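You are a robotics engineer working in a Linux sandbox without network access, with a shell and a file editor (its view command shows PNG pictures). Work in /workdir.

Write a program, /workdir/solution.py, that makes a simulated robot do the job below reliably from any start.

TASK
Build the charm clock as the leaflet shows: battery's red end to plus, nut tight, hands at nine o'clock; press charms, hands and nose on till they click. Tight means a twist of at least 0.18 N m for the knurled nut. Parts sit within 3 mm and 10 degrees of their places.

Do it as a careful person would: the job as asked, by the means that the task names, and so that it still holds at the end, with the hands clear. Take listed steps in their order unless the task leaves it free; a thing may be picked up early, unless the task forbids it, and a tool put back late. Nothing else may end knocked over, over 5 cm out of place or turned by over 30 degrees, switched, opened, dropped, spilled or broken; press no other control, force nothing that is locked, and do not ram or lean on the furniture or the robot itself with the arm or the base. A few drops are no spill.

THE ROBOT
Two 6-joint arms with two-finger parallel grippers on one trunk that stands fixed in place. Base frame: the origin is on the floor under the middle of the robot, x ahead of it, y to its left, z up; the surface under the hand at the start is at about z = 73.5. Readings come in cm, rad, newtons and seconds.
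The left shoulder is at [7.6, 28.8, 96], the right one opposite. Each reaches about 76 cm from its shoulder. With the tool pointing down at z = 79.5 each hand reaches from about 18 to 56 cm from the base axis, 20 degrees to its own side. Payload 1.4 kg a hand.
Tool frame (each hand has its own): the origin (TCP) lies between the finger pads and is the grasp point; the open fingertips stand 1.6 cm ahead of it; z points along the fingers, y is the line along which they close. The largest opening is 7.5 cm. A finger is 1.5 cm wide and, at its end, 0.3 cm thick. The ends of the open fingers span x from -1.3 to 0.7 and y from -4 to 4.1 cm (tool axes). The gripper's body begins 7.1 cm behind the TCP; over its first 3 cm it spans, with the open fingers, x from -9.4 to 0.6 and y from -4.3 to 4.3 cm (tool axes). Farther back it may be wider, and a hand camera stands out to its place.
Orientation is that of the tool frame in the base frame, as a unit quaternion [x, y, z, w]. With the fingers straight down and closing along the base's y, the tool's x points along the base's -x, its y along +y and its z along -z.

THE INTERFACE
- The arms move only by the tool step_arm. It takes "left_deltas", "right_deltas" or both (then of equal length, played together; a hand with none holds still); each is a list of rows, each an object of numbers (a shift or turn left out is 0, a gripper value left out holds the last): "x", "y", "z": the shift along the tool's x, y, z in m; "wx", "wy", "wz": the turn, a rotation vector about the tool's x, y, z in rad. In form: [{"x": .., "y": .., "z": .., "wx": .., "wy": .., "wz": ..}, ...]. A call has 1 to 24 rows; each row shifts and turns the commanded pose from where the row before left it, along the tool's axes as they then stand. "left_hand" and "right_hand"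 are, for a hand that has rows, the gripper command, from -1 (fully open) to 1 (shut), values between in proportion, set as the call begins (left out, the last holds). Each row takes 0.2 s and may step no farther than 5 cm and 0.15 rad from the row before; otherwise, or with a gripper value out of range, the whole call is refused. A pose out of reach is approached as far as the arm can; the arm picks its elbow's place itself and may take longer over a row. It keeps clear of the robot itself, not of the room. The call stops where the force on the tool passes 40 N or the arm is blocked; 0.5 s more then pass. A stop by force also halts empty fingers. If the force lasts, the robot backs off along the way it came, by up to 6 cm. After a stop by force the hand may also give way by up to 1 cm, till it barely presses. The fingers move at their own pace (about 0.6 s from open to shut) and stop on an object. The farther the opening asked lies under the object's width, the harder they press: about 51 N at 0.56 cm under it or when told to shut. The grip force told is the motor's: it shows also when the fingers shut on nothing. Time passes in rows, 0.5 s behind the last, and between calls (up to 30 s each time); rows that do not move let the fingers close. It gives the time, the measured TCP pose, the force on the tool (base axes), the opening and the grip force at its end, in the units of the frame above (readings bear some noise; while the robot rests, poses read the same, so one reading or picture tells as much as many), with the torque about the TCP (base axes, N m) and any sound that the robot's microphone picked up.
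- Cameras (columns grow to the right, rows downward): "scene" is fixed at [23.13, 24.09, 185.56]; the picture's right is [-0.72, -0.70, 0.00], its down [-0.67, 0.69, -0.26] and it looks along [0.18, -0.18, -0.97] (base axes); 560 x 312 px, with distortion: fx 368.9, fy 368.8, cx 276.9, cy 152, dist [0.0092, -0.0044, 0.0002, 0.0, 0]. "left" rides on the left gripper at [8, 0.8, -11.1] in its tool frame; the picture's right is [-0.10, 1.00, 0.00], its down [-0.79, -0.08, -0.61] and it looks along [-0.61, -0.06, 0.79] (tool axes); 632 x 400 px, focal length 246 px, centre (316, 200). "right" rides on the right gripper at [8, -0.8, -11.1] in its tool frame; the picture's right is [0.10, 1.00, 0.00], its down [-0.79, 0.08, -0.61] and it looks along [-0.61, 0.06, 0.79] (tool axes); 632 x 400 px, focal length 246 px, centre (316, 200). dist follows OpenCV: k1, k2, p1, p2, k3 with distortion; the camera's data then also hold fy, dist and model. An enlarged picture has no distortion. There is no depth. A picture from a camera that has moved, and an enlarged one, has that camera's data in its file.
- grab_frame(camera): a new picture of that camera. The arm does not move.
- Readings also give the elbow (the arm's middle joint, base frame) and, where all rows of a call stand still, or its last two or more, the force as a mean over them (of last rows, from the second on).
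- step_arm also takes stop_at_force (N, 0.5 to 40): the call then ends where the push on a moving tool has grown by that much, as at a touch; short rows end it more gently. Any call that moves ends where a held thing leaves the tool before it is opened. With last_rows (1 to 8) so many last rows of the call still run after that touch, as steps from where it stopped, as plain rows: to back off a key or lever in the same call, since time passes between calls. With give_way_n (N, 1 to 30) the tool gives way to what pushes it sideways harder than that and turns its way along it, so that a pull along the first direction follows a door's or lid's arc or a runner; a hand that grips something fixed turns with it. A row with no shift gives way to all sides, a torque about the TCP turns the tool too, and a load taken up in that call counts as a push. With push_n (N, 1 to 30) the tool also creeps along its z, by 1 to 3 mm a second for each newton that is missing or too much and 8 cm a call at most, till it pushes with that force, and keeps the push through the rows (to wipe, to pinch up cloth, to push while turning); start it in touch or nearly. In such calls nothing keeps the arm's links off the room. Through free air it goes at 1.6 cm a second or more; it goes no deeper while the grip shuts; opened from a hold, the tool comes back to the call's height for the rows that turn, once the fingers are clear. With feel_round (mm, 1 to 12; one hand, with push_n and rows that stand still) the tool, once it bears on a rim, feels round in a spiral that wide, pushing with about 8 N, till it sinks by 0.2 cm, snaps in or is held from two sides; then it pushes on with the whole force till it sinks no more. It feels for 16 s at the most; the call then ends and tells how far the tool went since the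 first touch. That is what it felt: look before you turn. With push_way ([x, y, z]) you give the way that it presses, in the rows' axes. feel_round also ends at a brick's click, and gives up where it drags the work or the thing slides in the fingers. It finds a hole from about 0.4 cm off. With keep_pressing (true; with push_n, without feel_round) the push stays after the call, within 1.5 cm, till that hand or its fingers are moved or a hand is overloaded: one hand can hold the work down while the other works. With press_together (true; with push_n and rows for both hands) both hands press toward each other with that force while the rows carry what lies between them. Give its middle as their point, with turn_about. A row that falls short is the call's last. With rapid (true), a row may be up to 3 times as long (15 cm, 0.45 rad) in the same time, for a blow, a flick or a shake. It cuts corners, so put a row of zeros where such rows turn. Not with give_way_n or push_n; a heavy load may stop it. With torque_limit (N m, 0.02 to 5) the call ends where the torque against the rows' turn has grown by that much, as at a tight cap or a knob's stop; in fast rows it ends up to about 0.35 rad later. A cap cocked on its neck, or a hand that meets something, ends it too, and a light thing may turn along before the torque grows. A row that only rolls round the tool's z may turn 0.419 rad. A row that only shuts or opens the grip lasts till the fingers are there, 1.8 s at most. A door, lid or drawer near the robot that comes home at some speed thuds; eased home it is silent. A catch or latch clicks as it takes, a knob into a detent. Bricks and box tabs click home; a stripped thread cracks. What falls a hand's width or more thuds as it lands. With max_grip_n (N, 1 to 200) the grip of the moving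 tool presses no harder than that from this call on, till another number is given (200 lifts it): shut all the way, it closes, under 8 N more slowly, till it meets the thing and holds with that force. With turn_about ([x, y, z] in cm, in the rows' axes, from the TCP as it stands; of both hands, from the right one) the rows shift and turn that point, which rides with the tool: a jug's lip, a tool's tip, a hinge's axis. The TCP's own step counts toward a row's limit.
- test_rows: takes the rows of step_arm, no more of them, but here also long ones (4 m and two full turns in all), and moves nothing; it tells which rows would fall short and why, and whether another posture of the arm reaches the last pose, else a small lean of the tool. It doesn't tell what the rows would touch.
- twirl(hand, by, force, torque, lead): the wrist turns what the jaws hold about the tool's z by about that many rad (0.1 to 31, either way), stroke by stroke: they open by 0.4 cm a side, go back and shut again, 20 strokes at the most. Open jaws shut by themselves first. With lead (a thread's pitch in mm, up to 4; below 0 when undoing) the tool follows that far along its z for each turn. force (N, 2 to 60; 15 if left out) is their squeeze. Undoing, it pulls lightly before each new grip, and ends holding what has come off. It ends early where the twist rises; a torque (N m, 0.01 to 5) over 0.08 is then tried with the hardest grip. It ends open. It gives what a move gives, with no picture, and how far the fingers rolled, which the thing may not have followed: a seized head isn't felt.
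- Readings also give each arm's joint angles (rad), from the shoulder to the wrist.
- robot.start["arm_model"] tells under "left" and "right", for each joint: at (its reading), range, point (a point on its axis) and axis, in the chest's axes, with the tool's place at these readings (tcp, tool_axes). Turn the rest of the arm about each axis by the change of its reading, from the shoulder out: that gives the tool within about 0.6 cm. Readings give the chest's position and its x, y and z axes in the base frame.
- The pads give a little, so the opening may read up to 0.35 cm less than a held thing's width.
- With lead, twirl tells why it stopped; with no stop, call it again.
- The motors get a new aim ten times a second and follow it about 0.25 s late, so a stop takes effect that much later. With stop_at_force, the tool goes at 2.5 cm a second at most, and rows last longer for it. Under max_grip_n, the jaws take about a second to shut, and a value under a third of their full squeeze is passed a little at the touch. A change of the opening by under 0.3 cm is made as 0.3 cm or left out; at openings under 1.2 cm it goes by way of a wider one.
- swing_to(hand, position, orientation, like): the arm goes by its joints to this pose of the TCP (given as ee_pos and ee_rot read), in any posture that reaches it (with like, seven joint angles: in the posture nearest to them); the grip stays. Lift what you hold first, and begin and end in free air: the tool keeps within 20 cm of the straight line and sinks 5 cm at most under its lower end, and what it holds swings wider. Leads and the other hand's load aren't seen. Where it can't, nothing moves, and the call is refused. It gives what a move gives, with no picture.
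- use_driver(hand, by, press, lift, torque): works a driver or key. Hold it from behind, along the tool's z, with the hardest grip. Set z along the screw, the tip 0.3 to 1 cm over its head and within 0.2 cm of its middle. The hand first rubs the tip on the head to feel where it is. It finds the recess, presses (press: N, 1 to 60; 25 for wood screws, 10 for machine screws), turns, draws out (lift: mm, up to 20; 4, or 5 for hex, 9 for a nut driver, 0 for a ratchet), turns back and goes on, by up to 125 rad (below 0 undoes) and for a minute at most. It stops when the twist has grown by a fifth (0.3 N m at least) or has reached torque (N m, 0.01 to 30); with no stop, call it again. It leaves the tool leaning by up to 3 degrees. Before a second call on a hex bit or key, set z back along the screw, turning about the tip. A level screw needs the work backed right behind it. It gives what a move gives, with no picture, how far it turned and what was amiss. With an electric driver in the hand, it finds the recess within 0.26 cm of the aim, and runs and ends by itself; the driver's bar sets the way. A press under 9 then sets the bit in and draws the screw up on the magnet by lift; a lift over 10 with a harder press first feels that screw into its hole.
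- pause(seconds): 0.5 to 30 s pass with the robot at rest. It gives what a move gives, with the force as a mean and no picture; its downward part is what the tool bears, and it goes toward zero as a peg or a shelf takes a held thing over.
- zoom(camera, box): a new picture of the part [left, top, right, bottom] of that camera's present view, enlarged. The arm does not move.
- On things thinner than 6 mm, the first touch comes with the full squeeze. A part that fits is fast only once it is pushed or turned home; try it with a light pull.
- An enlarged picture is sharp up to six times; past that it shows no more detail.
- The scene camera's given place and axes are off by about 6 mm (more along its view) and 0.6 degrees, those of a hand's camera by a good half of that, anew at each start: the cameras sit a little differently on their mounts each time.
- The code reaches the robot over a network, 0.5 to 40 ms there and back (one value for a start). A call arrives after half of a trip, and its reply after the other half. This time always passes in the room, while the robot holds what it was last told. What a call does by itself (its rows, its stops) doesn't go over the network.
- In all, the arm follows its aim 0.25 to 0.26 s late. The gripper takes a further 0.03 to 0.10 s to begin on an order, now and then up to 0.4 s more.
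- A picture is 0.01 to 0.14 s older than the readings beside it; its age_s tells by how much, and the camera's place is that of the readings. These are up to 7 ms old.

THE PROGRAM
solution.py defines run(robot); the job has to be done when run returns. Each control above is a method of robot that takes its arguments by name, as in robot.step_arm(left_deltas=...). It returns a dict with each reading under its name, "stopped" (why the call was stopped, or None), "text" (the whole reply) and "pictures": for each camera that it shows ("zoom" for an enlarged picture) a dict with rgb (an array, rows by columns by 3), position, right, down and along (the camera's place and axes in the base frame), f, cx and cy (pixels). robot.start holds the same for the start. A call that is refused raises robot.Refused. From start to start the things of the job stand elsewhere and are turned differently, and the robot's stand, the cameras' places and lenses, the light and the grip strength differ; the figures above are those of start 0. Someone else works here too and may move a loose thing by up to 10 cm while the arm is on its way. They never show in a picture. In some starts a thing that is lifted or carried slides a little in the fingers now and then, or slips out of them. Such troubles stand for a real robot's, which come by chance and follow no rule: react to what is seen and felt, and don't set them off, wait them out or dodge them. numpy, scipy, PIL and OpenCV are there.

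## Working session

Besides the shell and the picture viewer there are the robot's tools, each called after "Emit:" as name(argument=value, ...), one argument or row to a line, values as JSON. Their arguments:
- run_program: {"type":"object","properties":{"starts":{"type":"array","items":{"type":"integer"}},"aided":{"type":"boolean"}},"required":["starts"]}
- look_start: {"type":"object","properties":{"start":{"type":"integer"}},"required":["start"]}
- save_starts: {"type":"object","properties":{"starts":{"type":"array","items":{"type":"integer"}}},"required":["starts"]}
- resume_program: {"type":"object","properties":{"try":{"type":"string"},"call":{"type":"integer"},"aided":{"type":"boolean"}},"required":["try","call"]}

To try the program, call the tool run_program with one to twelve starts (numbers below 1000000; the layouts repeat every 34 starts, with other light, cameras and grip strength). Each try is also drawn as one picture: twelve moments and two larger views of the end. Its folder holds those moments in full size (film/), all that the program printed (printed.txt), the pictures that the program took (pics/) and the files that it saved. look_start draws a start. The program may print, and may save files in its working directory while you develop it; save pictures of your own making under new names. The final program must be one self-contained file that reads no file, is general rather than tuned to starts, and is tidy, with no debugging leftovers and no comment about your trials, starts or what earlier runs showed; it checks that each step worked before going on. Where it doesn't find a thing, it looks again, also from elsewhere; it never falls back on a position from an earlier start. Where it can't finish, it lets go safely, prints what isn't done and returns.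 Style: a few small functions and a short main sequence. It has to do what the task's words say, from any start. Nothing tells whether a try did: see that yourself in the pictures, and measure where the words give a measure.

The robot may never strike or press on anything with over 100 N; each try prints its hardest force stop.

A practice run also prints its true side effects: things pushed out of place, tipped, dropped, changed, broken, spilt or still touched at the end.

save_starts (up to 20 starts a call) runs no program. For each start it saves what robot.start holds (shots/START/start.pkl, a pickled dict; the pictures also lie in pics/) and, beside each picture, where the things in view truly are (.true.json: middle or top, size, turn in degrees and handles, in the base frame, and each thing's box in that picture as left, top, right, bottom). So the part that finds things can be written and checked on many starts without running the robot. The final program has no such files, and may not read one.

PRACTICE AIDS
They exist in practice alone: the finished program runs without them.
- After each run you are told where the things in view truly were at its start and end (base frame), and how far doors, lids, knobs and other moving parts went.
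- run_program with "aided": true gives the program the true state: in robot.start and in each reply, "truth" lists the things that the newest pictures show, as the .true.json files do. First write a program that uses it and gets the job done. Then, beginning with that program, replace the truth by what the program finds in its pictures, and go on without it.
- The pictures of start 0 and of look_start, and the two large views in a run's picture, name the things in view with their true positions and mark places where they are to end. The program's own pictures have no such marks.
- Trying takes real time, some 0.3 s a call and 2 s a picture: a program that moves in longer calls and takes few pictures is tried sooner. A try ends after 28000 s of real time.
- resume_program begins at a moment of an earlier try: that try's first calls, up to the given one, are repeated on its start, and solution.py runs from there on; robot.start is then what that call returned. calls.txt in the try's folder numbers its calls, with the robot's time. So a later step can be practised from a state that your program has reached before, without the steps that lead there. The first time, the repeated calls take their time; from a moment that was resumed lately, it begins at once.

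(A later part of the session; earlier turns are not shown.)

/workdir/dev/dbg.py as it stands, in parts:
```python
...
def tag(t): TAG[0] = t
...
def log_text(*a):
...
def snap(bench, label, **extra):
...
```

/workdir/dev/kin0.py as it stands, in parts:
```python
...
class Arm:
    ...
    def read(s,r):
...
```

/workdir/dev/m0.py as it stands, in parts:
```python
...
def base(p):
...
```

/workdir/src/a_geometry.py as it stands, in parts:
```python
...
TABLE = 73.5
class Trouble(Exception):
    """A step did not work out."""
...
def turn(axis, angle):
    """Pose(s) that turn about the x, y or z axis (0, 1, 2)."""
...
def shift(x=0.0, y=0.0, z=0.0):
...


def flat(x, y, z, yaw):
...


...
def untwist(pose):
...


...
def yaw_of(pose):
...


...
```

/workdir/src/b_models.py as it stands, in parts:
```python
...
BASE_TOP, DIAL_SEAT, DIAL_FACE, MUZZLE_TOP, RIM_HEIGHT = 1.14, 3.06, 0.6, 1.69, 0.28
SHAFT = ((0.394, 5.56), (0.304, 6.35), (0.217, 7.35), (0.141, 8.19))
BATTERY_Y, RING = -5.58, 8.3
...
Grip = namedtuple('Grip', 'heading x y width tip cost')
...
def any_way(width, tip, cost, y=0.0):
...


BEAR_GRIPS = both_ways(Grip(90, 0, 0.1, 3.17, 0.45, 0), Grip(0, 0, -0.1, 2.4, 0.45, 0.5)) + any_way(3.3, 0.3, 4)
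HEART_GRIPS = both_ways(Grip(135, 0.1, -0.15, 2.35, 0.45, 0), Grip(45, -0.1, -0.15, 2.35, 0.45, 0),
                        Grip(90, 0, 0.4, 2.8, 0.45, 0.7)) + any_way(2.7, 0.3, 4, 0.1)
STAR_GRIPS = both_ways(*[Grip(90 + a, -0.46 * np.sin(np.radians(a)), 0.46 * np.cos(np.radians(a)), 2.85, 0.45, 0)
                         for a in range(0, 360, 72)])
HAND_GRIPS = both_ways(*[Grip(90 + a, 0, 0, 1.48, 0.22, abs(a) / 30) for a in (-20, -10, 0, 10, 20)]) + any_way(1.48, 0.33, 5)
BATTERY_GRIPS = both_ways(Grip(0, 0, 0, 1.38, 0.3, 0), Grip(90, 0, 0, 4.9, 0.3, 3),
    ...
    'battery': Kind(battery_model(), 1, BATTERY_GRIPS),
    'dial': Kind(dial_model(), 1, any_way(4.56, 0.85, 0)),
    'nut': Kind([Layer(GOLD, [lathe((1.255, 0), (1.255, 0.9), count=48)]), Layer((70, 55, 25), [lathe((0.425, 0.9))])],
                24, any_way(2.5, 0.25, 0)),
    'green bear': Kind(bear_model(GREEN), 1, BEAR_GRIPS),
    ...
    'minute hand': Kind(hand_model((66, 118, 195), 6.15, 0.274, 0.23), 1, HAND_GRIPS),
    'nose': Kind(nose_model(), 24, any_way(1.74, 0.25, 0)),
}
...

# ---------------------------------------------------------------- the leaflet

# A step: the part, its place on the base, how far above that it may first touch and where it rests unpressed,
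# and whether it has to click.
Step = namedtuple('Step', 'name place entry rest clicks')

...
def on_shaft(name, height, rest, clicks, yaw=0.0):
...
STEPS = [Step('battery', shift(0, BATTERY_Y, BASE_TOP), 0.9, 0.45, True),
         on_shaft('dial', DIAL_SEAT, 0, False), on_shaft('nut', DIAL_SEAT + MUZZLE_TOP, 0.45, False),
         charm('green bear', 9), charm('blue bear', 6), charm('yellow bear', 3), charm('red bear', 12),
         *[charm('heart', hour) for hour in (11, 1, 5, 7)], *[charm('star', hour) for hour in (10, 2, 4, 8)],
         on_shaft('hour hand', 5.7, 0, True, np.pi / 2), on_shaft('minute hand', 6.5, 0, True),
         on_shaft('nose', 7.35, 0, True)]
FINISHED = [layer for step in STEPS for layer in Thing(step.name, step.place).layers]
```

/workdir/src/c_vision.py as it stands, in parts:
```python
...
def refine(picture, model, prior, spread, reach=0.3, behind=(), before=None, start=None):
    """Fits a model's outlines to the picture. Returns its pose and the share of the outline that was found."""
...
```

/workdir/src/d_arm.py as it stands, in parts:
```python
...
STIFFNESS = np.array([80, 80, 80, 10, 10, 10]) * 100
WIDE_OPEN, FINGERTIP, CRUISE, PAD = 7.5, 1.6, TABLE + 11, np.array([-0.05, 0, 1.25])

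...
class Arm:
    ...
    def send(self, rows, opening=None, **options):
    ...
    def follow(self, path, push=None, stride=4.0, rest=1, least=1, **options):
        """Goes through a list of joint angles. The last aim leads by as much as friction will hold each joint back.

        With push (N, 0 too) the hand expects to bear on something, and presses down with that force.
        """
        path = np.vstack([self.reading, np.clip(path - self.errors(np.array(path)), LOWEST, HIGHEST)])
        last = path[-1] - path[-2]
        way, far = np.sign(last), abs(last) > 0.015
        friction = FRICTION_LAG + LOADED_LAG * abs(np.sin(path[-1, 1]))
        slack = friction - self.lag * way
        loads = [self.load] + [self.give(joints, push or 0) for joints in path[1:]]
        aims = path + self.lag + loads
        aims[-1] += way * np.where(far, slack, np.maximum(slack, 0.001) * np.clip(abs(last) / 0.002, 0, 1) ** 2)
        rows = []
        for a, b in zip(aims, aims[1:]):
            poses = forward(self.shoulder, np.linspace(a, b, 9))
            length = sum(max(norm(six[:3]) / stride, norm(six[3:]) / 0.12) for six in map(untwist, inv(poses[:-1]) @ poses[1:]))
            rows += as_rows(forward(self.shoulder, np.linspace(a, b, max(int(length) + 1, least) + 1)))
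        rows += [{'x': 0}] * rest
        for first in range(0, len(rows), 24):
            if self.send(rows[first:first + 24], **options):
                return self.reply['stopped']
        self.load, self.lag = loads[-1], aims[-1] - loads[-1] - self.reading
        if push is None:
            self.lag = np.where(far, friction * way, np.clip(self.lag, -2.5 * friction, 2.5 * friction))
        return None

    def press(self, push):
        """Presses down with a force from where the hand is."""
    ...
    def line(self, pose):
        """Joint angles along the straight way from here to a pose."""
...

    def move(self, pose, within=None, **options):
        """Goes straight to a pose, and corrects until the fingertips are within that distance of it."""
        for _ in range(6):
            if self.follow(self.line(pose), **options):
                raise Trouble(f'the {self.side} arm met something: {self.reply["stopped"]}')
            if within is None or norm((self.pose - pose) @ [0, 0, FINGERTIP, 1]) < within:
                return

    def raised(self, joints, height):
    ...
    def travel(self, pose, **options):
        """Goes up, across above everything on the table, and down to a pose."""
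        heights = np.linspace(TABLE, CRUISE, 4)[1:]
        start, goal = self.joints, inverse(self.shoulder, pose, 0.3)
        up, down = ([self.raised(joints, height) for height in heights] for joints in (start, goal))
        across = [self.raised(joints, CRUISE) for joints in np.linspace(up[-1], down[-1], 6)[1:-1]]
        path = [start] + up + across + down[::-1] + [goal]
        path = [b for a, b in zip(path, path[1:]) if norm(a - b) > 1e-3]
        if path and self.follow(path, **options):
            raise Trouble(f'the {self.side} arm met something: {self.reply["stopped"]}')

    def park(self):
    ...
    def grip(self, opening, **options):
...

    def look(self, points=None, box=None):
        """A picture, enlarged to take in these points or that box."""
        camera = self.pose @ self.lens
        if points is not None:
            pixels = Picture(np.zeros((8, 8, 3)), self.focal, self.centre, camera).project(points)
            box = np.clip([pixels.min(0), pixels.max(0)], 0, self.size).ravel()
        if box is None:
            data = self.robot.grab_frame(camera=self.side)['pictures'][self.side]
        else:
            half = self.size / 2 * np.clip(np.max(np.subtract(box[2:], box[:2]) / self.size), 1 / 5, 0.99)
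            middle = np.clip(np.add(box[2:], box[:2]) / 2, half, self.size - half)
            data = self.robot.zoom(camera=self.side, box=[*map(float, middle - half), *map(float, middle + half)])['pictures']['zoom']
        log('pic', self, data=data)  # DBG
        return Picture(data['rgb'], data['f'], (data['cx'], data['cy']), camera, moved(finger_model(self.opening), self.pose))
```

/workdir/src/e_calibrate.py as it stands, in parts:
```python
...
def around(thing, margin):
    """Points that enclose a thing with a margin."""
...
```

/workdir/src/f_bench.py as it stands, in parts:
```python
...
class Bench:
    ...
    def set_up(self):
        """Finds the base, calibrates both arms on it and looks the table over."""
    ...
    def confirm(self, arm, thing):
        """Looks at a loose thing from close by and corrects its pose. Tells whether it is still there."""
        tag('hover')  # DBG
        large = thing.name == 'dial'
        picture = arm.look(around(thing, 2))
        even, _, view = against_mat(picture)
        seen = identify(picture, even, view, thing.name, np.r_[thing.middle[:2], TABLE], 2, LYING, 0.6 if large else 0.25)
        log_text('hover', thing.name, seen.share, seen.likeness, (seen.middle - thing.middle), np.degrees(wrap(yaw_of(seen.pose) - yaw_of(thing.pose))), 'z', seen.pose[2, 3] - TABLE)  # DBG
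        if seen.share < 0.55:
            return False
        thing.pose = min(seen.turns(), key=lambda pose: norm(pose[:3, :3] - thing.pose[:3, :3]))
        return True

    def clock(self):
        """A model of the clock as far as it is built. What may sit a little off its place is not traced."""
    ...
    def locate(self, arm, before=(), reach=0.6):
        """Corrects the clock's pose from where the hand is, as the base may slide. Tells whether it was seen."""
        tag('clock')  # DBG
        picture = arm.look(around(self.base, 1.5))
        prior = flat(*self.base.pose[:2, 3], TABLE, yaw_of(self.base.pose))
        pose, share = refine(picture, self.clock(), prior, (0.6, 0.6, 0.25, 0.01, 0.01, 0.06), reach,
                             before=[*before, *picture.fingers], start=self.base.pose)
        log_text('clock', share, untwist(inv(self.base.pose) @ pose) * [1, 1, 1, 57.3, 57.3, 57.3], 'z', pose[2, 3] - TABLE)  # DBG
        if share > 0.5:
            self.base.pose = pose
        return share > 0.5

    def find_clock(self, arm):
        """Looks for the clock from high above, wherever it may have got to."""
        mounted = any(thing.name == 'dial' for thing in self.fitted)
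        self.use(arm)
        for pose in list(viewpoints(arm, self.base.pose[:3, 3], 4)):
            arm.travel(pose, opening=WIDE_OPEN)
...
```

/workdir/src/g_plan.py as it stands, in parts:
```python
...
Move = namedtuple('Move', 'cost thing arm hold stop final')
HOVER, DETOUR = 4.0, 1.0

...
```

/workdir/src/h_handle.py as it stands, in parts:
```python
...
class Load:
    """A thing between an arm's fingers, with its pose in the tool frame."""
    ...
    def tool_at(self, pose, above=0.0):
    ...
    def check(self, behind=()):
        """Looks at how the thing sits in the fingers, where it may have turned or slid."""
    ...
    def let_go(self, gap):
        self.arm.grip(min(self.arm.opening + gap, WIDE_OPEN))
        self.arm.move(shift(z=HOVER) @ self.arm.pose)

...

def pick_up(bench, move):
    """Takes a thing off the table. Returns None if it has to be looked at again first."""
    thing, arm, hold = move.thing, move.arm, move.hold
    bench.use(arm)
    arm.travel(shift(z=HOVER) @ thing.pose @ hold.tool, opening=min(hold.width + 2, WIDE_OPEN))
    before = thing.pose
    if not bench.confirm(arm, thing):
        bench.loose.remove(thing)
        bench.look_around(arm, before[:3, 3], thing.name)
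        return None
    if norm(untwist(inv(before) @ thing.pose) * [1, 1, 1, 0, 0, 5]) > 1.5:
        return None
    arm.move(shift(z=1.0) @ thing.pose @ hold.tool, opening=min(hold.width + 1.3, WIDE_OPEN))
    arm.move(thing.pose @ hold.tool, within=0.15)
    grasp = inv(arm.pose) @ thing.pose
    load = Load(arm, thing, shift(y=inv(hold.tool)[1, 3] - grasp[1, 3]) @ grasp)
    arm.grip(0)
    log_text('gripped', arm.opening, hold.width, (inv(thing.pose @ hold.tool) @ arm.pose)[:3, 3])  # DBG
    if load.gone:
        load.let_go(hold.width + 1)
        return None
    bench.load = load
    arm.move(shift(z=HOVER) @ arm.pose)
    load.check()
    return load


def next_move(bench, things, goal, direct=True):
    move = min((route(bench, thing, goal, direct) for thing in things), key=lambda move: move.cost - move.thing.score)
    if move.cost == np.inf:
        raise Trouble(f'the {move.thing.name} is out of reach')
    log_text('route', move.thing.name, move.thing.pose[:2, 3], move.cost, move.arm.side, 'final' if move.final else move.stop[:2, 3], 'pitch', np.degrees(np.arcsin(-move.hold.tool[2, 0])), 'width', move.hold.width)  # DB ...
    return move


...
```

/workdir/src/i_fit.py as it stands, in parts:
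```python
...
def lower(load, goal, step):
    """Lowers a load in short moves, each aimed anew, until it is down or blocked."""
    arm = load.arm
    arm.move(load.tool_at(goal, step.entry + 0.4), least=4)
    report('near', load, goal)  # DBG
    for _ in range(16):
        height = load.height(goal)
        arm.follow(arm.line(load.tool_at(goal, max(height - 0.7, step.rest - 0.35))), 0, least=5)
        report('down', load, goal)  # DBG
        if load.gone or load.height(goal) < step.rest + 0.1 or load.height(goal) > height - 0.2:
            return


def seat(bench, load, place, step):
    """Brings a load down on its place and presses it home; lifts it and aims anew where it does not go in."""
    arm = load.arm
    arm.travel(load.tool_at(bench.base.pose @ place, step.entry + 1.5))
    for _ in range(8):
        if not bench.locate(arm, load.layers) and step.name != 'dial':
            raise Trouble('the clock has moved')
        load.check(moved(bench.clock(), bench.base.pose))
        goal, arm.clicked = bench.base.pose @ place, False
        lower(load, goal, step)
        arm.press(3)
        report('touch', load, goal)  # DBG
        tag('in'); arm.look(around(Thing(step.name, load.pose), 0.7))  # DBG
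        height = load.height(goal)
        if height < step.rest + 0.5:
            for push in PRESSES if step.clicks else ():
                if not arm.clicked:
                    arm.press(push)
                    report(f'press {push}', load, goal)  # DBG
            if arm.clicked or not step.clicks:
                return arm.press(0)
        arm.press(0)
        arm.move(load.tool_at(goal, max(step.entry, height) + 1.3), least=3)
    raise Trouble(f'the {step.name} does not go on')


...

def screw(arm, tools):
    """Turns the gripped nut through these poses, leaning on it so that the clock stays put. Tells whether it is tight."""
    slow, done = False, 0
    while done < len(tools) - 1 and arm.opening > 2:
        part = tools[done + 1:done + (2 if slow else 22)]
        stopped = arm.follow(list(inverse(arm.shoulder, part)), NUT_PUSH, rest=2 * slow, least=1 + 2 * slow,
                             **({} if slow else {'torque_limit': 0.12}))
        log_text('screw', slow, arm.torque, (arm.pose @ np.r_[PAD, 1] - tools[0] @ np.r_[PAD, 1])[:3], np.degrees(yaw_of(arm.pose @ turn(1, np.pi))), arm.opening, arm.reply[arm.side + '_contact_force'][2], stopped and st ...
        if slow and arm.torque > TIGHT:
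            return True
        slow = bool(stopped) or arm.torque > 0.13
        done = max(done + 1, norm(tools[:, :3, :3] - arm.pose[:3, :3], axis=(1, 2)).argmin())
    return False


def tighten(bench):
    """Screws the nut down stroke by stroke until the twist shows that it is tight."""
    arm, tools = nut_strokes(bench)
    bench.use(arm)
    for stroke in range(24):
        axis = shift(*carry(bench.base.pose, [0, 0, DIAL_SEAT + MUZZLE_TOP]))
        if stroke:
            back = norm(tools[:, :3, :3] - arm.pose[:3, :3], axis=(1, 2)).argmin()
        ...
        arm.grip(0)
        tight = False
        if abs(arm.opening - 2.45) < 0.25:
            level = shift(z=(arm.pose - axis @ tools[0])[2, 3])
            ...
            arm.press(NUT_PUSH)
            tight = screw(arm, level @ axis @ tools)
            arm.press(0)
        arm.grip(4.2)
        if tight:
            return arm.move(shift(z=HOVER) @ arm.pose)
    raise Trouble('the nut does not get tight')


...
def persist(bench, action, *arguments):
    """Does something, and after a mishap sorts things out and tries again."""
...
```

```bash
cd /workdir; python - <<'E'
import re
def sub(path, a, b, n=1):
    s=open(path).read(); assert s.count(a)>=1, (path,a); s=s.replace(a,b) if n==0 else s.replace(a,b,n); open(path,'w').write(s)
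p='src/b_models.py'
sub(p,"on_shaft('hour hand', 5.7, 0, True, np.pi / 2), on_shaft('minute hand', 6.5, 0, True),\n         on_shaft('nose', 7.35, 0, True)]","on_shaft('hour hand', 5.9, 0, True, np.pi / 2), on_shaft('minute hand', 6.8, 0, True),\n         on_shaft('nose', 7.7, 0, True)]")
sub(p,"(0.141, 8.19))","(0.141, 8.22))")
sub(p,"Grip(90, 0, 0.1, 3.17, 0.45, 0), Grip(0, 0, -0.1, 2.4, 0.45, 0.5)","Grip(90, 0, 0.1, 3.17, 0.55, 0), Grip(0, 0, -0.1, 2.4, 0.55, 0.5)")
sub(p,"2.35, 0.45, 0)","2.35, 0.55, 0)",0); sub(p,"2.8, 0.45, 0.7)","2.8, 0.55, 0.7)"); sub(p,"2.85, 0.45, 0)","2.85, 0.55, 0)")
sub(p,"1.48, 0.22, abs","1.48, 0.25, abs"); sub(p,"any_way(4.56, 0.85, 0)","any_way(4.56, 0.9, 0)"); sub(p,"any_way(2.5, 0.25, 0)","any_way(2.5, 0.3, 0)"); sub(p,"any_way(1.74, 0.25, 0)","any_way(1.74, 0.35, 0)")
sub(p,"\n\n\n\n# ---------------------------------------------------------------- the leaflet","\n\n\n# ---------------------------------------------------------------- the leaflet")

p='src/d_arm.py'
sub(p,'''    def move(self, pose, within=None, **options):
        """Goes straight to a pose, and corrects until the fingertips are within that distance of it."""
        for _ in range(6):
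            if self.follow(self.line(pose), **options):
                raise Trouble(f'the {self.side} arm met something: {self.reply["stopped"]}')
            if within is None or norm((self.pose - pose) @ [0, 0, FINGERTIP, 1]) < within:
                return
''','''    def go(self, path, **options):
        if path and self.follow(path, **options):
            raise Trouble(f'the {self.side} arm met something: {self.reply["stopped"]}')

    def move(self, pose, **options):
        self.go(self.line(pose), **options)

    def lift(self, height=HOVER):
        self.move(shift(z=height) @ self.pose, least=2, rest=2)

    def settle(self, pose):
        """Goes straight to a pose, and corrects until the fingertips are close to it, above all in height."""
        for _ in range(4):
            self.move(pose, least=2, rest=2)
            if norm((self.pose - pose)[:3] @ [0, 0, FINGERTIP, 1] / [0.22, 0.22, 0.13]) < 1:
                return
''')
sub(p,'''        path = [b for a, b in zip(path, path[1:]) if norm(a - b) > 1e-3]
        if path and self.follow(path, **options):
            raise Trouble(f'the {self.side} arm met something: {self.reply["stopped"]}')
''','''        self.go([b for a, b in zip(path, path[1:]) if norm(a - b) > 1e-3], rest=2, **options)
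''')
sub(p,"WIDE_OPEN, FINGERTIP, CRUISE, PAD = 7.5, 1.6, TABLE + 11, np.array([-0.05, 0, 1.25])","WIDE_OPEN, FINGERTIP, PAD = 7.5, 1.6, np.array([-0.05, 0, 1.25])\nHOVER, CRUISE = 4.0, TABLE + 11")
sub(p,'''    def look(self,''','''    def wait(self):
        self.send([{'x': 0}] * 4)

    def look(self,''')
sub('src/g_plan.py',"HOVER, DETOUR = 4.0, 1.0","DETOUR = 1.0")

p='src/f_bench.py'
sub(p,'''        tag('clock')  # DBG
        picture = arm.look(around(self.base, 1.5))
        prior = flat(*self.base.pose[:2, 3], TABLE, yaw_of(self.base.pose))
        pose, share = refine(picture, self.clock(), prior, (0.6, 0.6, 0.25, 0.01, 0.01, 0.06), reach,
                             before=[*before, *picture.fingers], start=self.base.pose)
        log_text('clock', share, untwist(inv(self.base.pose) @ pose) * [1, 1, 1, 57.3, 57.3, 57.3], 'z', pose[2, 3] - TABLE)  # DBG
        if share > 0.5:
            self.base.pose = pose
        return share > 0.5
''','''        prior = flat(*self.base.pose[:2, 3], TABLE, yaw_of(self.base.pose))
        for widen in (1, 2.5):
            tag('clock')  # DBG
            picture = arm.look(around(self.base, 1.5))
            pose, share = refine(picture, self.clock(), prior, (0.6, 0.6, 0.25, 0.01, 0.01, 0.06), reach * widen,
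                                 before=[*before, *picture.fingers], start=self.base.pose)
            log_text('clock', share, untwist(inv(self.base.pose) @ pose) * [1, 1, 1, 57.3, 57.3, 57.3], 'z', pose[2, 3] - TABLE)  # DBG
            if share > 0.5:
                self.base.pose = pose
                return True
            arm.wait()
        return False
''')
sub(p,"if seen.share < 0.55:","if seen.share < 0.45 or seen.score < 0.75:")

p='src/h_handle.py'
sub(p,"        self.arm.move(shift(z=HOVER) @ self.arm.pose)","        self.arm.lift()")
sub(p,'''def pick_up(bench, move):''','''def take_hold(arm, thing, hold):
    """Shuts the fingers on a thing, and takes hold anew until it sits as planned. Returns None if they miss it."""
    opening = min(hold.width + 1.3, WIDE_OPEN)
    for attempt in range(4):
        arm.move(shift(z=1.0) @ thing.pose @ hold.tool, opening=opening)
        arm.settle(thing.pose @ hold.tool)
        grasp = inv(arm.pose) @ thing.pose
        load = Load(arm, thing, shift(y=inv(hold.tool)[1, 3] - grasp[1, 3]) @ grasp)
        arm.grip(0)
        log_text('gripped', arm.opening, hold.width, (inv(thing.pose @ hold.tool) @ arm.pose)[:3, 3])  # DBG
        if load.gone:
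            return load.let_go(opening)
        load.check()
        error = (inv(load.grasp) - hold.tool)[:3] @ np.r_[PAD, 1]
        log_text('   grasp error', error)  # DBG
        if attempt == 3 or hold.cost >= 3 or norm(error / [0.5, 0.5, 0.2]) < 1:
            return load
        thing.pose = shift(*load.pose[:3, 3]) @ turn(2, yaw_of(load.pose))
        arm.grip(opening)


def pick_up(bench, move):''')
s=open(p).read()
a=s.index("    arm.move(shift(z=1.0) @ thing.pose @ hold.tool, opening=min(hold.width + 1.3"); b=s.index("def next_move")
s=s[:a]+'''    bench.load = take_hold(arm, thing, hold)
    if bench.load:
        arm.lift()
    return bench.load


'''+s[b:]
open(p,'w').write(s)

p='src/i_fit.py'
sub(p,'''    for _ in range(16):
        height = load.height(goal)
''','''    stalls = 0
    for _ in range(16):
        height = load.height(goal)
''')
sub(p,'''        if load.gone or load.height(goal) < step.rest + 0.1 or load.height(goal) > height - 0.2:
            return
''','''        stalls = stalls + 1 if load.height(goal) > height - 0.2 else 0
        if load.gone or load.height(goal) < step.rest + 0.1 or stalls == 2:
            return
''')
sub(p,"    for _ in range(8):\n        if not bench.locate","    for _ in range(6):\n        if not bench.locate")
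sub(p,"arm.move(load.tool_at(goal, max(step.entry, height) + 1.3), least=3)","arm.move(load.tool_at(goal, max(step.entry, height) + 1.3), least=3, rest=3)")
sub(p,'''def screw(arm, tools):
    """Turns the gripped nut through these poses, leaning on it so that the clock stays put. Tells whether it is tight."""
    slow, done = False, 0
    while done < len(tools) - 1 and arm.opening > 2:
''','''def screw(arm, tools, slow):
    """Turns the gripped nut through these poses, leaning on it so that the clock stays put.

    Once the twist has grown it goes on in a few short steps. Returns how many of these are left, or None when the nut is tight.
    """
    done = 0
    while done < len(tools) - 1 and arm.opening > 2:
''')
sub(p,"rest=2 * slow, least=1 + 2 * slow,","rest=2 if slow else 0, least=3 if slow else 1,")
sub(p,'''            return True
        slow = bool(stopped) or arm.torque > 0.13
''','''            return None
        slow = 3 if stopped or arm.torque > 0.13 else max(slow - 1, 0)
''')
sub(p,"argmin())\n    return False","argmin())\n    return slow")
sub(p,"    for stroke in range(24):","    slow = 0\n    for stroke in range(24):")
sub(p,"        tight = False\n","")
sub(p,"tight = screw(arm, level @ axis @ tools)","slow = screw(arm, level @ axis @ tools, slow)")
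sub(p,'''        if tight:
            return arm.move(shift(z=HOVER) @ arm.pose)''','''        if slow is None:
            return arm.lift()''')
E
cat > dev/x13.py <<'E'
def main(bench,extra):
    if extra is None:
        bench.set_up(); snap(bench,'setup',todo=0)
        log_text('LOOSE',sorted(t.name for t in bench.loose))
        for step in STEPS: persist(bench,bring_near,step)
        snap(bench,'near',todo=0)
    first=0 if extra is None else extra.get('todo',0)
    for i in range(first,len(STEPS)):
        step=STEPS[i]
        log_text('STEP',i,step.name)
        persist(bench,fit,step)
        if step.name=='nut': persist(bench,tighten)
        snap(bench,step.name,todo=i+1)
    for arm in bench.arms: arm.park()
    log_text('DONE'); print('DONE')
E
dev/mk.sh dev/x13.py && echo ok
```

```text
ok
```

Emit:
run_program(
  starts=[0,1,3,17],
  aided=true,
)

```text
start 0: the program ran to its end; ended at 2540 s after 1407 calls; force stops 1, the hardest at 40 N; side effects: none; picture: runs/028_start0/film.png
truly, at the start (base frame, cm): bear face dial middle [50.0, 30.9, 74.3], turned 17.0 degrees; clock battery middle [59.3, 7.2, 74.2], turned 167.0 degrees; knurled nut middle [61.0, -7.0, 73.9], turned -95.0 degrees; red bear charm middle [37.0, -28.5, 74.0], turned -106.0 degrees; pink heart charm middle [31.0, -3.9, 74.0], turned -55.0 degrees; gold star charm middle [63.7, -17.3, 74.0], turned -113.0 degrees; yellow bear charm middle [44.7, -45.6, 74.0], turned 15.0 degrees; gold star charm middle [31.7, -35.4, 74.0], turned -55.0 degrees; pink heart charm middle [47.1, -29.4, 74.0], turned -62.0 degrees; blue bear charm middle [27.3, -14.8, 74.0], turned -23.0 degrees; pink heart charm middle [41.0, -21.0, 74.0], turned -95.0 degrees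; gold star charm middle [31.2, -29.7, 74.0], turned 100.0 degrees; green bear charm middle [50.9, -13.5, 74.0], turned -71.0 degrees; gold star charm middle [53.3, -36.4, 74.0], turned -90.0 degrees; pink heart charm middle [42.0, -13.2, 74.0], turned -116.0 degrees; hour hand middle [47.1, -21.0, 73.9], turned -83.0 degrees
truly, at the end (base frame, cm): bear face dial middle [45.8, -0.4, 77.4], turned -93.0 degrees; knurled nut middle [45.8, -0.4, 78.7], turned 145.0 degrees; red bear charm middle [54.1, -0.8, 77.8], turned -94.0 degrees; pink heart charm middle [53.0, 3.4, 77.8], turned -93.0 degrees; gold star charm middle [63.7, -17.3, 74.0], turned -113.0 degrees; yellow bear charm middle [45.4, -8.7, 77.8], turned -92.0 degrees; gold star charm middle [31.7, -35.4, 74.0], turned -55.0 degrees; pink heart charm middle [29.8, 5.7, 75.0], turned -138.0 degrees; blue bear charm middle [37.5, 0.0, 77.8], turned -93.0 degrees; pink heart charm middle [52.6, -4.9, 77.8], turned -93.0 degrees; gold star charm middle [31.2, -29.7, 74.0], turned 100.0 degrees; green bear charm middle [46.2, 7.9, 77.8], turned -93.0 degrees; gold star charm middle [53.3, -36.4, 74.0], turned -90.0 degrees; pink heart charm middle [38.3, -4.2, 77.8], turned -94.0 degrees; hour hand middle [47.1, -21.0, 73.9], turned -83.0 degrees; minute hand middle [60.9, -32.0, 73.9], turned 43.0 degrees
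^^^^^
  File "solution.py", line 1452, in main
    persist(bench,fit,step)
    ~~~~~~~^^^^^^^^^^^^^^^^
  File "solution.py", line 1376, in persist
    return action(bench, *arguments)
  File "solution.py", line 1361, in fit
    load, place = fetch(bench, step)
                  ~~~~~^^^^^^^^^^^^^
  File "solution.py", line 1212, in fetch
    move = next_move(bench, bench.find(step.name), bench.base.pose @ step.place)
                            ~~~~~~~~~~^^^^^^^^^^^
  File "solution.py", line 942, in find
    raise Trouble(f'no {name} is to be seen')
<run_path>.Trouble: no heart is to be seen

start 1: the program ran to its end; ended at 481 s after 276 calls; force stops 0; side effects: none; picture: runs/028_start1/film.png
truly, at the start (base frame, cm): bear face dial middle [46.5, 41.1, 74.3], turned -49.0 degrees; clock battery middle [70.0, 21.7, 74.2], turned -96.0 degrees; knurled nut middle [68.9, 11.7, 73.9], turned 171.0 degrees; red bear charm middle [44.0, -22.5, 74.0], turned -108.0 degrees; pink heart charm middle [43.5, -4.9, 74.0], turned -89.0 degrees; gold star charm middle [48.8, -4.9, 74.0], turned -90.0 degrees; yellow bear charm middle [35.8, -29.7, 74.0], turned -76.0 degrees; gold star charm middle [38.0, -15.2, 74.0], turned -177.0 degrees; pink heart charm middle [49.7, -19.5, 74.0], turned -104.0 degrees; blue bear charm middle [32.2, -1.2, 74.0], turned 17.0 degrees; pink heart charm middle [51.2, -10.9, 74.0], turned -90.0 degrees; gold star charm middle [45.0, -11.1, 74.0], turned -171.0 degrees; green bear charm middle [57.4, -5.8, 74.0], turned -115.0 degrees; gold star charm middle [51.1, -25.6, 74.0], turned -53.0 degrees; pink heart charm middle [38.3, -3.0, 74.0], turned -127.0 degrees; hour hand middle [66.9, -5.8, 73.9], turned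 -173.0 degrees
truly, at the end (base frame, cm): bear face dial middle [46.5, 41.1, 74.3], turned -49.0 degrees; clock battery middle [45.2, 10.0, 75.7], turned -90.0 degrees; knurled nut middle [68.9, 11.7, 73.9], turned 171.0 degrees; red bear charm middle [44.0, -22.5, 74.0], turned -108.0 degrees; pink heart charm middle [43.5, -4.9, 74.0], turned -89.0 degrees; gold star charm middle [48.8, -4.9, 74.0], turned -90.0 degrees; yellow bear charm middle [35.8, -29.7, 74.0], turned -76.0 degrees; gold star charm middle [38.0, -15.2, 74.0], turned -177.0 degrees; pink heart charm middle [49.7, -19.5, 74.0], turned -104.0 degrees; blue bear charm middle [32.2, -1.2, 74.0], turned 17.0 degrees; pink heart charm middle [51.2, -10.9, 74.0], turned -90.0 degrees; gold star charm middle [45.0, -11.1, 74.0], turned -171.0 degrees; green bear charm middle [57.4, -5.8, 74.0], turned -115.0 degrees; gold star charm middle [51.1, -25.6, 74.0], turned -53.0 degrees; pink heart charm middle [38.3, -3.0, 74.0], turned -127.0 degrees; hour hand middle [66.9, -5.8, 73.9], turned -173.0 degrees
^^^
  File "solution.py", line 1452, in main
    persist(bench,fit,step)
    ~~~~~~~^^^^^^^^^^^^^^^^
  File "solution.py", line 1376, in persist
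    return action(bench, *arguments)
  File "solution.py", line 1361, in fit
    load, place = fetch(bench, step)
                  ~~~~~^^^^^^^^^^^^^
  File "solution.py", line 1212, in fetch
    move = next_move(bench, bench.find(step.name), bench.base.pose @ step.place)
                            ~~~~~~~~~~^^^^^^^^^^^
  File "solution.py", line 942, in find
    raise Trouble(f'no {name} is to be seen')
<run_path>.Trouble: no battery is to be seen

start 3: the program ran to its end; ended at 1967 s after 1122 calls; force stops 0; side effects: none; picture: runs/028_start3/film.png
truly, at the start (base frame, cm): bear face dial middle [39.2, 40.4, 74.3], turned 64.0 degrees; clock battery middle [62.7, 23.1, 74.2], turned -101.0 degrees; knurled nut middle [60.8, 6.5, 73.9], turned 164.0 degrees; red bear charm middle [42.0, -23.2, 74.0], turned 114.0 degrees; pink heart charm middle [33.2, 2.9, 74.0], turned -98.0 degrees; gold star charm middle [38.5, -4.2, 74.0], turned -87.0 degrees; yellow bear charm middle [22.4, -22.2, 74.0], turned 41.0 degrees; gold star charm middle [32.8, -29.1, 74.0], turned -158.0 degrees; pink heart charm middle [47.7, -24.1, 74.0], turned -92.0 degrees; blue bear charm middle [28.7, -2.2, 74.0], turned -97.0 degrees; pink heart charm middle [40.1, -12.1, 74.0], turned -78.0 degrees; gold star charm middle [45.3, -8.9, 74.0], turned -114.0 degrees; green bear charm middle [58.8, -5.4, 74.0], turned -74.0 degrees; gold star charm middle [46.9, -31.5, 74.0], turned 112.0 degrees; pink heart charm middle [53.7, -3.3, 74.0], turned -121.0 degrees; hour hand middle [67.1, -9.2, 73.9], turned -98.0 degrees
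truly, at the end (base frame, cm): bear face dial middle [45.3, 9.3, 77.4], turned -92.0 degrees; knurled nut middle [45.3, 9.3, 78.7], turned 82.0 degrees; red bear charm middle [53.7, 9.0, 77.8], turned -91.0 degrees; pink heart charm middle [52.6, 13.2, 77.8], turned -93.0 degrees; gold star charm middle [49.8, 16.3, 77.8], turned -92.0 degrees; yellow bear charm middle [45.2, 1.0, 77.8], turned -91.0 degrees; gold star charm middle [49.4, 2.0, 77.8], turned -92.0 degrees; pink heart charm middle [37.9, 5.3, 77.8], turned -93.0 degrees; blue bear charm middle [37.1, 9.5, 77.8], turned -92.0 degrees; pink heart charm middle [52.3, 4.9, 77.8], turned -90.0 degrees; gold star charm middle [41.0, 2.3, 77.8], turned -20.0 degrees; green bear charm middle [45.7, 17.6, 77.8], turned -92.0 degrees; gold star charm middle [41.3, 16.5, 77.8], turned 124.0 degrees; pink heart charm middle [38.2, 13.6, 77.8], turned -92.0 degrees; hour hand middle [45.4, 11.0, 79.8], turned -92.0 degrees; minute hand middle [48.1, 9.2, 80.8], turned -92.0 degrees
DONE

start 17: the program ran to its end; ended at 2986 s after 1632 calls; force stops 0; side effects: none; picture: runs/028_start17/film.png
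truly, at the start (base frame, cm): bear face dial middle [45.0, 33.2, 74.3], turned -39.0 degrees; clock battery middle [66.5, 14.5, 74.2], turned 98.0 degrees; knurled nut middle [65.3, 3.5, 73.9], turned -5.0 degrees; red bear charm middle [48.9, -28.9, 74.0], turned -73.0 degrees; pink heart charm middle [44.9, -14.9, 74.0], turned -68.0 degrees; gold star charm middle [55.8, -17.6, 74.0], turned -63.0 degrees; yellow bear charm middle [31.2, -39.4, 74.0], turned -36.0 degrees; gold star charm middle [35.2, -33.9, 74.0], turned -170.0 degrees; pink heart charm middle [44.0, -24.2, 74.0], turned -72.0 degrees; blue bear charm middle [34.4, -10.4, 74.0], turned -47.0 degrees; pink heart charm middle [59.6, -8.9, 74.0], turned -68.0 degrees; gold star charm middle [49.2, -20.3, 74.0], turned -164.0 degrees; green bear charm middle [65.2, -6.5, 74.0], turned 160.0 degrees; gold star charm middle [55.0, -30.6, 74.0], turned 73.0 degrees; pink heart charm middle [51.3, -12.4, 74.0], turned -115.0 degrees; hour hand middle [66.4, -15.5, 73.9], turned 70.0 degrees
truly, at the end (base frame, cm): bear face dial middle [49.9, 5.2, 77.4], turned -90.0 degrees; knurled nut middle [49.9, 5.1, 78.7], turned 95.0 degrees; red bear charm middle [58.2, 5.2, 77.8], turned -90.0 degrees; pink heart charm middle [31.4, 5.9, 75.0], turned -45.0 degrees; gold star charm middle [55.8, -17.6, 74.0], turned -63.0 degrees; yellow bear charm middle [50.0, -3.1, 77.8], turned -90.0 degrees; gold star charm middle [35.2, -33.9, 74.0], turned -170.0 degrees; pink heart charm middle [42.6, 1.0, 77.8], turned -91.0 degrees; blue bear charm middle [41.6, 5.2, 77.8], turned -91.0 degrees; pink heart charm middle [57.0, 1.1, 77.8], turned -90.0 degrees; gold star charm middle [49.2, -20.3, 74.0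], turned -164.0 degrees; green bear charm middle [49.9, 13.5, 77.8], turned -90.0 degrees; gold star charm middle [55.0, -30.6, 74.0], turned 73.0 degrees; pink heart charm middle [57.0, 9.4, 77.8], turned -90.0 degrees; hour hand middle [66.4, -15.5, 73.9], turned 70.0 degrees; minute hand middle [61.8, -25.4, 73.9], turned 74.0 degrees
^^^^^
  File "solution.py", line 1452, in main
    persist(bench,fit,step)
    ~~~~~~~^^^^^^^^^^^^^^^^
  File "solution.py", line 1376, in persist
    return action(bench, *arguments)
  File "solution.py", line 1361, in fit
    load, place = fetch(bench, step)
                  ~~~~~^^^^^^^^^^^^^
  File "solution.py", line 1212, in fetch
    move = next_move(bench, bench.find(step.name), bench.base.pose @ step.place)
                            ~~~~~~~~~~^^^^^^^^^^^
  File "solution.py", line 942, in find
    raise Trouble(f'no {name} is to be seen')
<run_path>.Trouble: no heart is to be seen
```

```bash
cd /workdir/runs; for r in 028_start0 028_start1 028_start3 028_start17; do echo == $r; grep -E "TROUBLE|STEP|LOOSE|>>" $r/text.txt | cut -c1-150 | awk '/STEP/{printf "%s %s; ",$1,$4; next}{print ""; print}' | grep -v "^$" | grep -v "torque grew" | head -40; done
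```

```text
== 028_start0
[88] LOOSE ['battery', 'blue bear', 'dial', 'green bear', 'heart', 'heart', 'heart', 'heart', 'hour hand', 'minute hand', 'nose', 'nut', 'red bear', '
[88] battery; [126] dial; 
[137]    >> stopped in row 3 (left hand): the held thing left the tool; the commanded pose is now the measured one
[137] TROUBLE the left arm met something: stopped in row 3 (left hand): the held thing left the tool; the commanded pose is now the measured one
[201] nut; 
[429] green; [481] blue; [504] yellow; [599] red; [636] heart; 
[641]    >> stopped in row 1 (right hand): the force on the tool passed its limit at 40 N (the readings are from after the stop); the commanded pose i
[664]    >> stopped in row 7 (right hand): the arm was blocked; the commanded pose is now the measured one
[669] heart; [694] heart; [733] heart; 
[825] TROUBLE the heart does not go on
[1088] TROUBLE the heart could not be taken up
[1160] TROUBLE no heart is to be seen
[1407] TROUBLE no heart is to be seen
== 028_start1
[79] LOOSE ['battery', 'blue bear', 'dial', 'green bear', 'heart', 'heart', 'heart', 'heart', 'hour hand', 'minute hand', 'nose', 'nut', 'red bear', '
[93] battery; 
[119]    >> stopped in row 5 (left hand): the held thing left the tool; the commanded pose is now the measured one
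[119] TROUBLE the left arm met something: stopped in row 5 (left hand): the held thing left the tool; the commanded pose is now the measured one
[176] TROUBLE no battery is to be seen
[226] TROUBLE no battery is to be seen
[276] TROUBLE no battery is to be seen
== 028_start3
[83] LOOSE ['battery', 'blue bear', 'dial', 'green bear', 'heart', 'heart', 'heart', 'heart', 'hour hand', 'minute hand', 'nose', 'nut', 'red bear', '
[83] battery; [122] dial; [161] nut; 
[350] green; [396] blue; [418] yellow; [469] red; [510] heart; [533] heart; [559] heart; 
[654] TROUBLE the heart does not go on
[731] heart; [772] star; [807] star; [834] star; [870] star; [921] hour; [962] minute; [1013] nose; 
[1085] TROUBLE the nose does not go on
== 028_start17
[83] LOOSE ['battery', 'blue bear', 'dial', 'green bear', 'heart', 'heart', 'heart', 'heart', 'hour hand', 'minute hand', 'nose', 'nut', 'red bear', '
[98] battery; [132] dial; [163] nut; 
[512] green; [581] blue; [605] yellow; [628] red; 
[662]    >> stopped in row 7 (left hand): the arm was blocked; the commanded pose is now the measured one
[678] heart; [783] heart; [810] heart; 
[893] TROUBLE the heart does not go on
[941] heart; 
[1147] TROUBLE the heart could not be taken up
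[1282] TROUBLE no heart is to be seen
[1506] TROUBLE the heart could not be taken up
[1632] TROUBLE no heart is to be seen
```

```bash
cd /workdir/runs; awk '/STEP 0/{f=1} f' 028_start1/text.txt | cut -c1-150 | head -70
```

```text
[93] STEP 0 battery
[93] route battery [69.77 21.79] 3.27 left [32. 24.] pitch 36.0 width 4.9
[95] hover battery 0.8 0.41 [ 0.57  0.18 -0.13] -0.79 z -0.04
[101] gripped 4.84 4.9 [0.09 0.02 0.1 ]
[102] held battery [0.37, 0.39, 0.36, 0.31] [ 0.19  0.04  0.02 -0.    0.08  0.18] 4.84
[102]    grasp error [-0.19 -0.15 -0.14]
[105] held battery [0.62] [-0.03 -0.07 -0.   -0.   -0.61 -1.53] 4.84
[106] put [ 0.07  0.03 -0.12] [-1.5, 1.1, 1.7]
[108] route battery [32.07 24.03] 0.02 left final pitch 0.0 width 1.38
[110] hover battery 0.82 0.44 [-0.12  0.   -0.24] 0.9 z -0.24
[113] gripped 1.3 1.38 [0.12 0.04 0.08]
[114] held battery [0.71] [-0.01 -0.    0.02  0.02  0.18  0.6 ] 1.3
[114]    grasp error [-0.1   0.01 -0.1 ]
[117] clock 0.84 [-0.   -0.03 -0.05 -0.02  0.04  0.05] z -0.05
[118] held battery [0.66] [-0.03  0.03  0.05  0.03  0.38  0.  ] 1.3
[119]    >> stopped in row 5 (left hand): the held thing left the tool; the commanded pose is now the measured one
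[119] TROUBLE the left arm met something: stopped in row 5 (left hand): the held thing left the tool; the commanded pose is now the measured one
[128] clock 0.82 [-0.01 -0.01 -0.01 -0.07  0.    0.12] z -0.06
[176] TROUBLE no battery is to be seen
[178] clock 0.81 [ 0.01  0.01  0.    0.1   0.03 -0.13] z -0.06
[226] TROUBLE no battery is to be seen
[228] clock 0.83 [ 0.01  0.02 -0.01 -0.02 -0.07  0.09] z -0.07
[276] TROUBLE no battery is to be seen
[276] Traceback (most recent call last):
  File "solution.py", line 1439, in run
    main(bench, extra)
    ~~~~^^^^^^^^^^^^^^
  File "solution.py", line 1452, in main
    persist(bench,fit,step)
    ~~~~~~~^^^^^^^^^^^^^^^^
  File "solution.py", line 1376, in persist
    return action(bench, *arguments)
  File "solution.py", line 1361, in fit
    load, place = fetch(bench, step)
                  ~~~~~^^^^^^^^^^^^^
  File "solution.py", line 1212, in fetch
    move = next_move(bench, bench.find(step.name), bench.base.pose @ step.place)
                            ~~~~~~~~~~^^^^^^^^^^^
  File "solution.py", line 942, in find
    raise Trouble(f'no {name} is to be seen')
<run_path>.Trouble: no battery is to be seen
```

```bash
cd /workdir/runs; ls -la --time-style=full-iso 028_start3 | head -40 | cut -c24-; ls -la --time-style=full-iso ../solution.py; for r in 028_start0 028_start1 028_start17; do ls -la --time-style=full-iso $r | grep -E "text.txt|film.png|state_(79|83|88)" | cut -c24-; done; head -5 028_start3/calls.txt; cat 028_start3/printed.txt | tail -3
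```

```text
nt     4096 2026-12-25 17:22:54.065360770 +0000 .
nt     4096 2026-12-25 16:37:27.001483240 +0000 ..
nt    23088 1970-01-01 00:00:00.000000000 +0000 calls.txt
nt     4096 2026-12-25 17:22:53.913360777 +0000 film
nt  1371759 1970-01-01 00:00:00.000000000 +0000 film.png
nt 83156521 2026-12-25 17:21:43.177363954 +0000 log.pkl
nt    20480 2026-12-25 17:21:40.245346446 +0000 pics
nt        5 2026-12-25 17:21:43.177363954 +0000 printed.txt
nt    71490 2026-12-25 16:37:26.011001123 +0000 solution.py
nt    14455 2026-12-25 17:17:37.706227091 +0000 state_1013.pkl
nt    14451 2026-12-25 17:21:40.295223097 +0000 state_1121.pkl
nt    14442 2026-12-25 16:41:55.858203714 +0000 state_122.pkl
nt    14437 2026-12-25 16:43:12.802640158 +0000 state_161.pkl
nt    14453 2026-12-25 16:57:53.754028002 +0000 state_350.pkl
nt    14450 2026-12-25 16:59:03.722700253 +0000 state_396.pkl
nt    14455 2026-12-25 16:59:43.384050736 +0000 state_418.pkl
nt    14441 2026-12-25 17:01:07.105009517 +0000 state_469.pkl
nt    14454 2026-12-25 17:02:08.000320068 +0000 state_510.pkl
nt    14452 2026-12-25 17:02:47.162893755 +0000 state_533.pkl
nt    14451 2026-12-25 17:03:36.491265899 +0000 state_559.pkl
nt    14455 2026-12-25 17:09:08.977267270 +0000 state_731.pkl
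nt    14456 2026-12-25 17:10:30.612947801 +0000 state_772.pkl
nt    14451 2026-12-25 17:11:33.847439177 +0000 state_807.pkl
nt    14435 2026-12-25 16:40:43.801474402 +0000 state_83.pkl
nt    14452 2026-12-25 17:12:21.613595395 +0000 state_834.pkl
nt    14452 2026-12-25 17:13:24.138258042 +0000 state_870.pkl
nt    14447 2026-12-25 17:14:51.958105268 +0000 state_921.pkl
nt    14453 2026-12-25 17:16:04.141379180 +0000 state_962.pkl
nt    44608 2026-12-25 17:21:43.177363954 +0000 text.txt
-rw-r--r-- 1 agent agent 71490 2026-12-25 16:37:02.725484330 +0000 ../solution.py
nt   1360986 1970-01-01 00:00:00.000000000 +0000 film.png
nt     14247 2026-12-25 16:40:28.053022083 +0000 state_88.pkl
nt     35959 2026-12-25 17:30:53.701339230 +0000 text.txt
nt  1368222 1970-01-01 00:00:00.000000000 +0000 film.png
nt    14245 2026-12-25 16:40:18.624904913 +0000 state_79.pkl
nt     5413 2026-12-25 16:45:48.801460705 +0000 text.txt
nt   1387914 1970-01-01 00:00:00.000000000 +0000 film.png
nt     14444 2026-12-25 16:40:10.551843017 +0000 state_83.pkl
nt     37797 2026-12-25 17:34:14.001330235 +0000 text.txt
1 3.8 s step_arm
2 5.7 s step_arm
3 5.7 s grab_frame
4 9.4 s step_arm
5 10.5 s step_arm
DONE
```

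```bash
cd /workdir/runs; awk '/STEP 1 /{f=1} /STEP 2 /{f=0} f' 028_start0/text.txt | cut -c1-150 | head -60
```

```text
[126] STEP 1 dial
[126] route dial [49.96 30.98] 0.02 left final pitch 0.0 width 4.56
[128] hover dial 0.95 0.3 [ 0.21 -0.01 -0.1 ] -0.16 z 0.0
[134] gripped 4.44 4.56 [-0.26  0.06 -0.19]
[135] held dial [0.95] [-0.01 -0.01  0.06 -0.07 -0.11  0.12] 4.44
[135]    grasp error [ 0.12 -0.07  0.05]
[137]    >> stopped in row 3 (left hand): the held thing left the tool; the commanded pose is now the measured one
[137] TROUBLE the left arm met something: stopped in row 3 (left hand): the held thing left the tool; the commanded pose is now the measured one
[140] large dial [0.94, 0.57]
[143] clock 0.81 [-0.13  0.   -0.04  0.06  0.18  0.12] z -0.05
[143] route dial [50.2  30.96] 0.02 left final pitch 0.0 width 4.56
[145] hover dial 0.95 0.3 [ 0.04 -0.06 -0.18] -0.09 z -0.01
[150] gripped 4.42 4.56 [-0.1  -0.04 -0.06]
[151] held dial [0.94] [ 0.01 -0.02 -0.03 -0.17 -0.04  0.26] 4.42
[151]    grasp error [ 0.09 -0.05  0.07]
[155] clock 0.0 [ 0.  0. -0. -0. -0.  0.] z -0.05
[157] clock 0.0 [ 0.  0. -0. -0. -0.  0.] z -0.05
[159] held dial [0.9] [ 0.01 -0.    0.   -0.1  -0.24  0.1 ] 4.42
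[160]    near [-1.2 -1.5 58.2 -0.   0.1 -0.4] F [-0.2, -0.6, -2.5] 
[161]    down [-0.3 -1.  49.6 -0.3  0.2 -0. ] F [0.7, -0.6, -1.8] 
[162]    down [-1.3 -1.8 46.6 -0.4  0.4  0. ] F [0.1, -0.5, 1.1] 
[163]    down [-1.5 -1.4 46.  -0.   0.2  0.1] F [1.3, -3.1, 5.6] 
[164]    down [-2.2 -1.4 45.2 -0.   0.3 -0. ] F [-2.3, 0.7, 4.0] 
[165]    touch [-2.3 -1.9 44.3 -0.1  0.3 -0. ] F [-1.4, 1.4, 5.6] 
[169] clock 0.0 [ 0.  0. -0. -0. -0.  0.] z -0.05
[171] clock 0.0 [ 0.  0. -0. -0. -0.  0.] z -0.05
[173] held dial [0.92] [ 0.   -0.   -0.   -0.01 -0.05  0.06] 4.42
[174]    near [-0.1 -2.1 49.3 -0.8  0.2 -0.1] F [2.3, -1.6, -2.5] 
[175]    down [-0.4 -1.6 47.5 -0.2 -0.2  0. ] F [1.8, -2.0, -0.3] 
[176]    down [-0.6 -1.9 46.5 -0.2 -0.2  0.1] F [0.9, -1.0, 1.1] 
[177]    touch [-0.6 -1.8 45.7 -0.1 -0.2  0.2] F [0.8, -1.9, 3.8] 
[181] clock 0.0 [ 0.  0. -0. -0. -0.  0.] z -0.05
[183] clock 0.0 [ 0.  0. -0. -0. -0.  0.] z -0.05
[185] held dial [0.91] [-0.    0.    0.    0.   -0.01  0.04] 4.42
[186]    near [-0.2 -0.1 56.6 -0.1  0.1 -0.2] F [1.0, -1.2, -1.7] 
[187]    down [ 0.6  0.8 51.   0.3 -0.2 -0.1] F [1.7, -1.9, -1.2] 
[188]    down [ 0.   0.2 43.   0.2 -0.2  0.5] F [-1.1, 0.1, -1.5] 
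[189]    down [ 0.6  1.  36.9  0.3 -0.3  0. ] F [1.3, -0.1, -0.9] 
[190]    down [ 0.7  1.2 28.5  0.2 -0.2 -0.2] F [-0.8, 2.4, -1.3] 
[191]    down [ 0.3  0.8 20.7  0.2 -0.2 -0.1] F [1.2, -1.6, -1.8] 
[192]    down [-0.2  0.4 10.5 -0.   0.1  0. ] F [-0.1, 1.3, -1.2] 
[193]    down [ 0.4  1.1  4.2  0.  -0.   0.2] F [0.7, -0.8, -1.7] 
[194]    down [ 1.4  0.7 -0.1  0.1 -0.1  0. ] F [1.8, -1.4, 2.7] 
[195]    touch [ 1.2  0.2 -1.1  0.1 -0.1 -0. ] F [0.0, 1.0, 3.7] 
[200] clock 0.79 [ 0.18 -0.03  0.07  0.03 -0.17  0.08] z 0.03
[201] truth [([45.7, -0.1, 77.4], [76.6, 78.3], -90.0, 0)] [45.6  -0.41 76.59] -89.72
[201] SNAP dial
```

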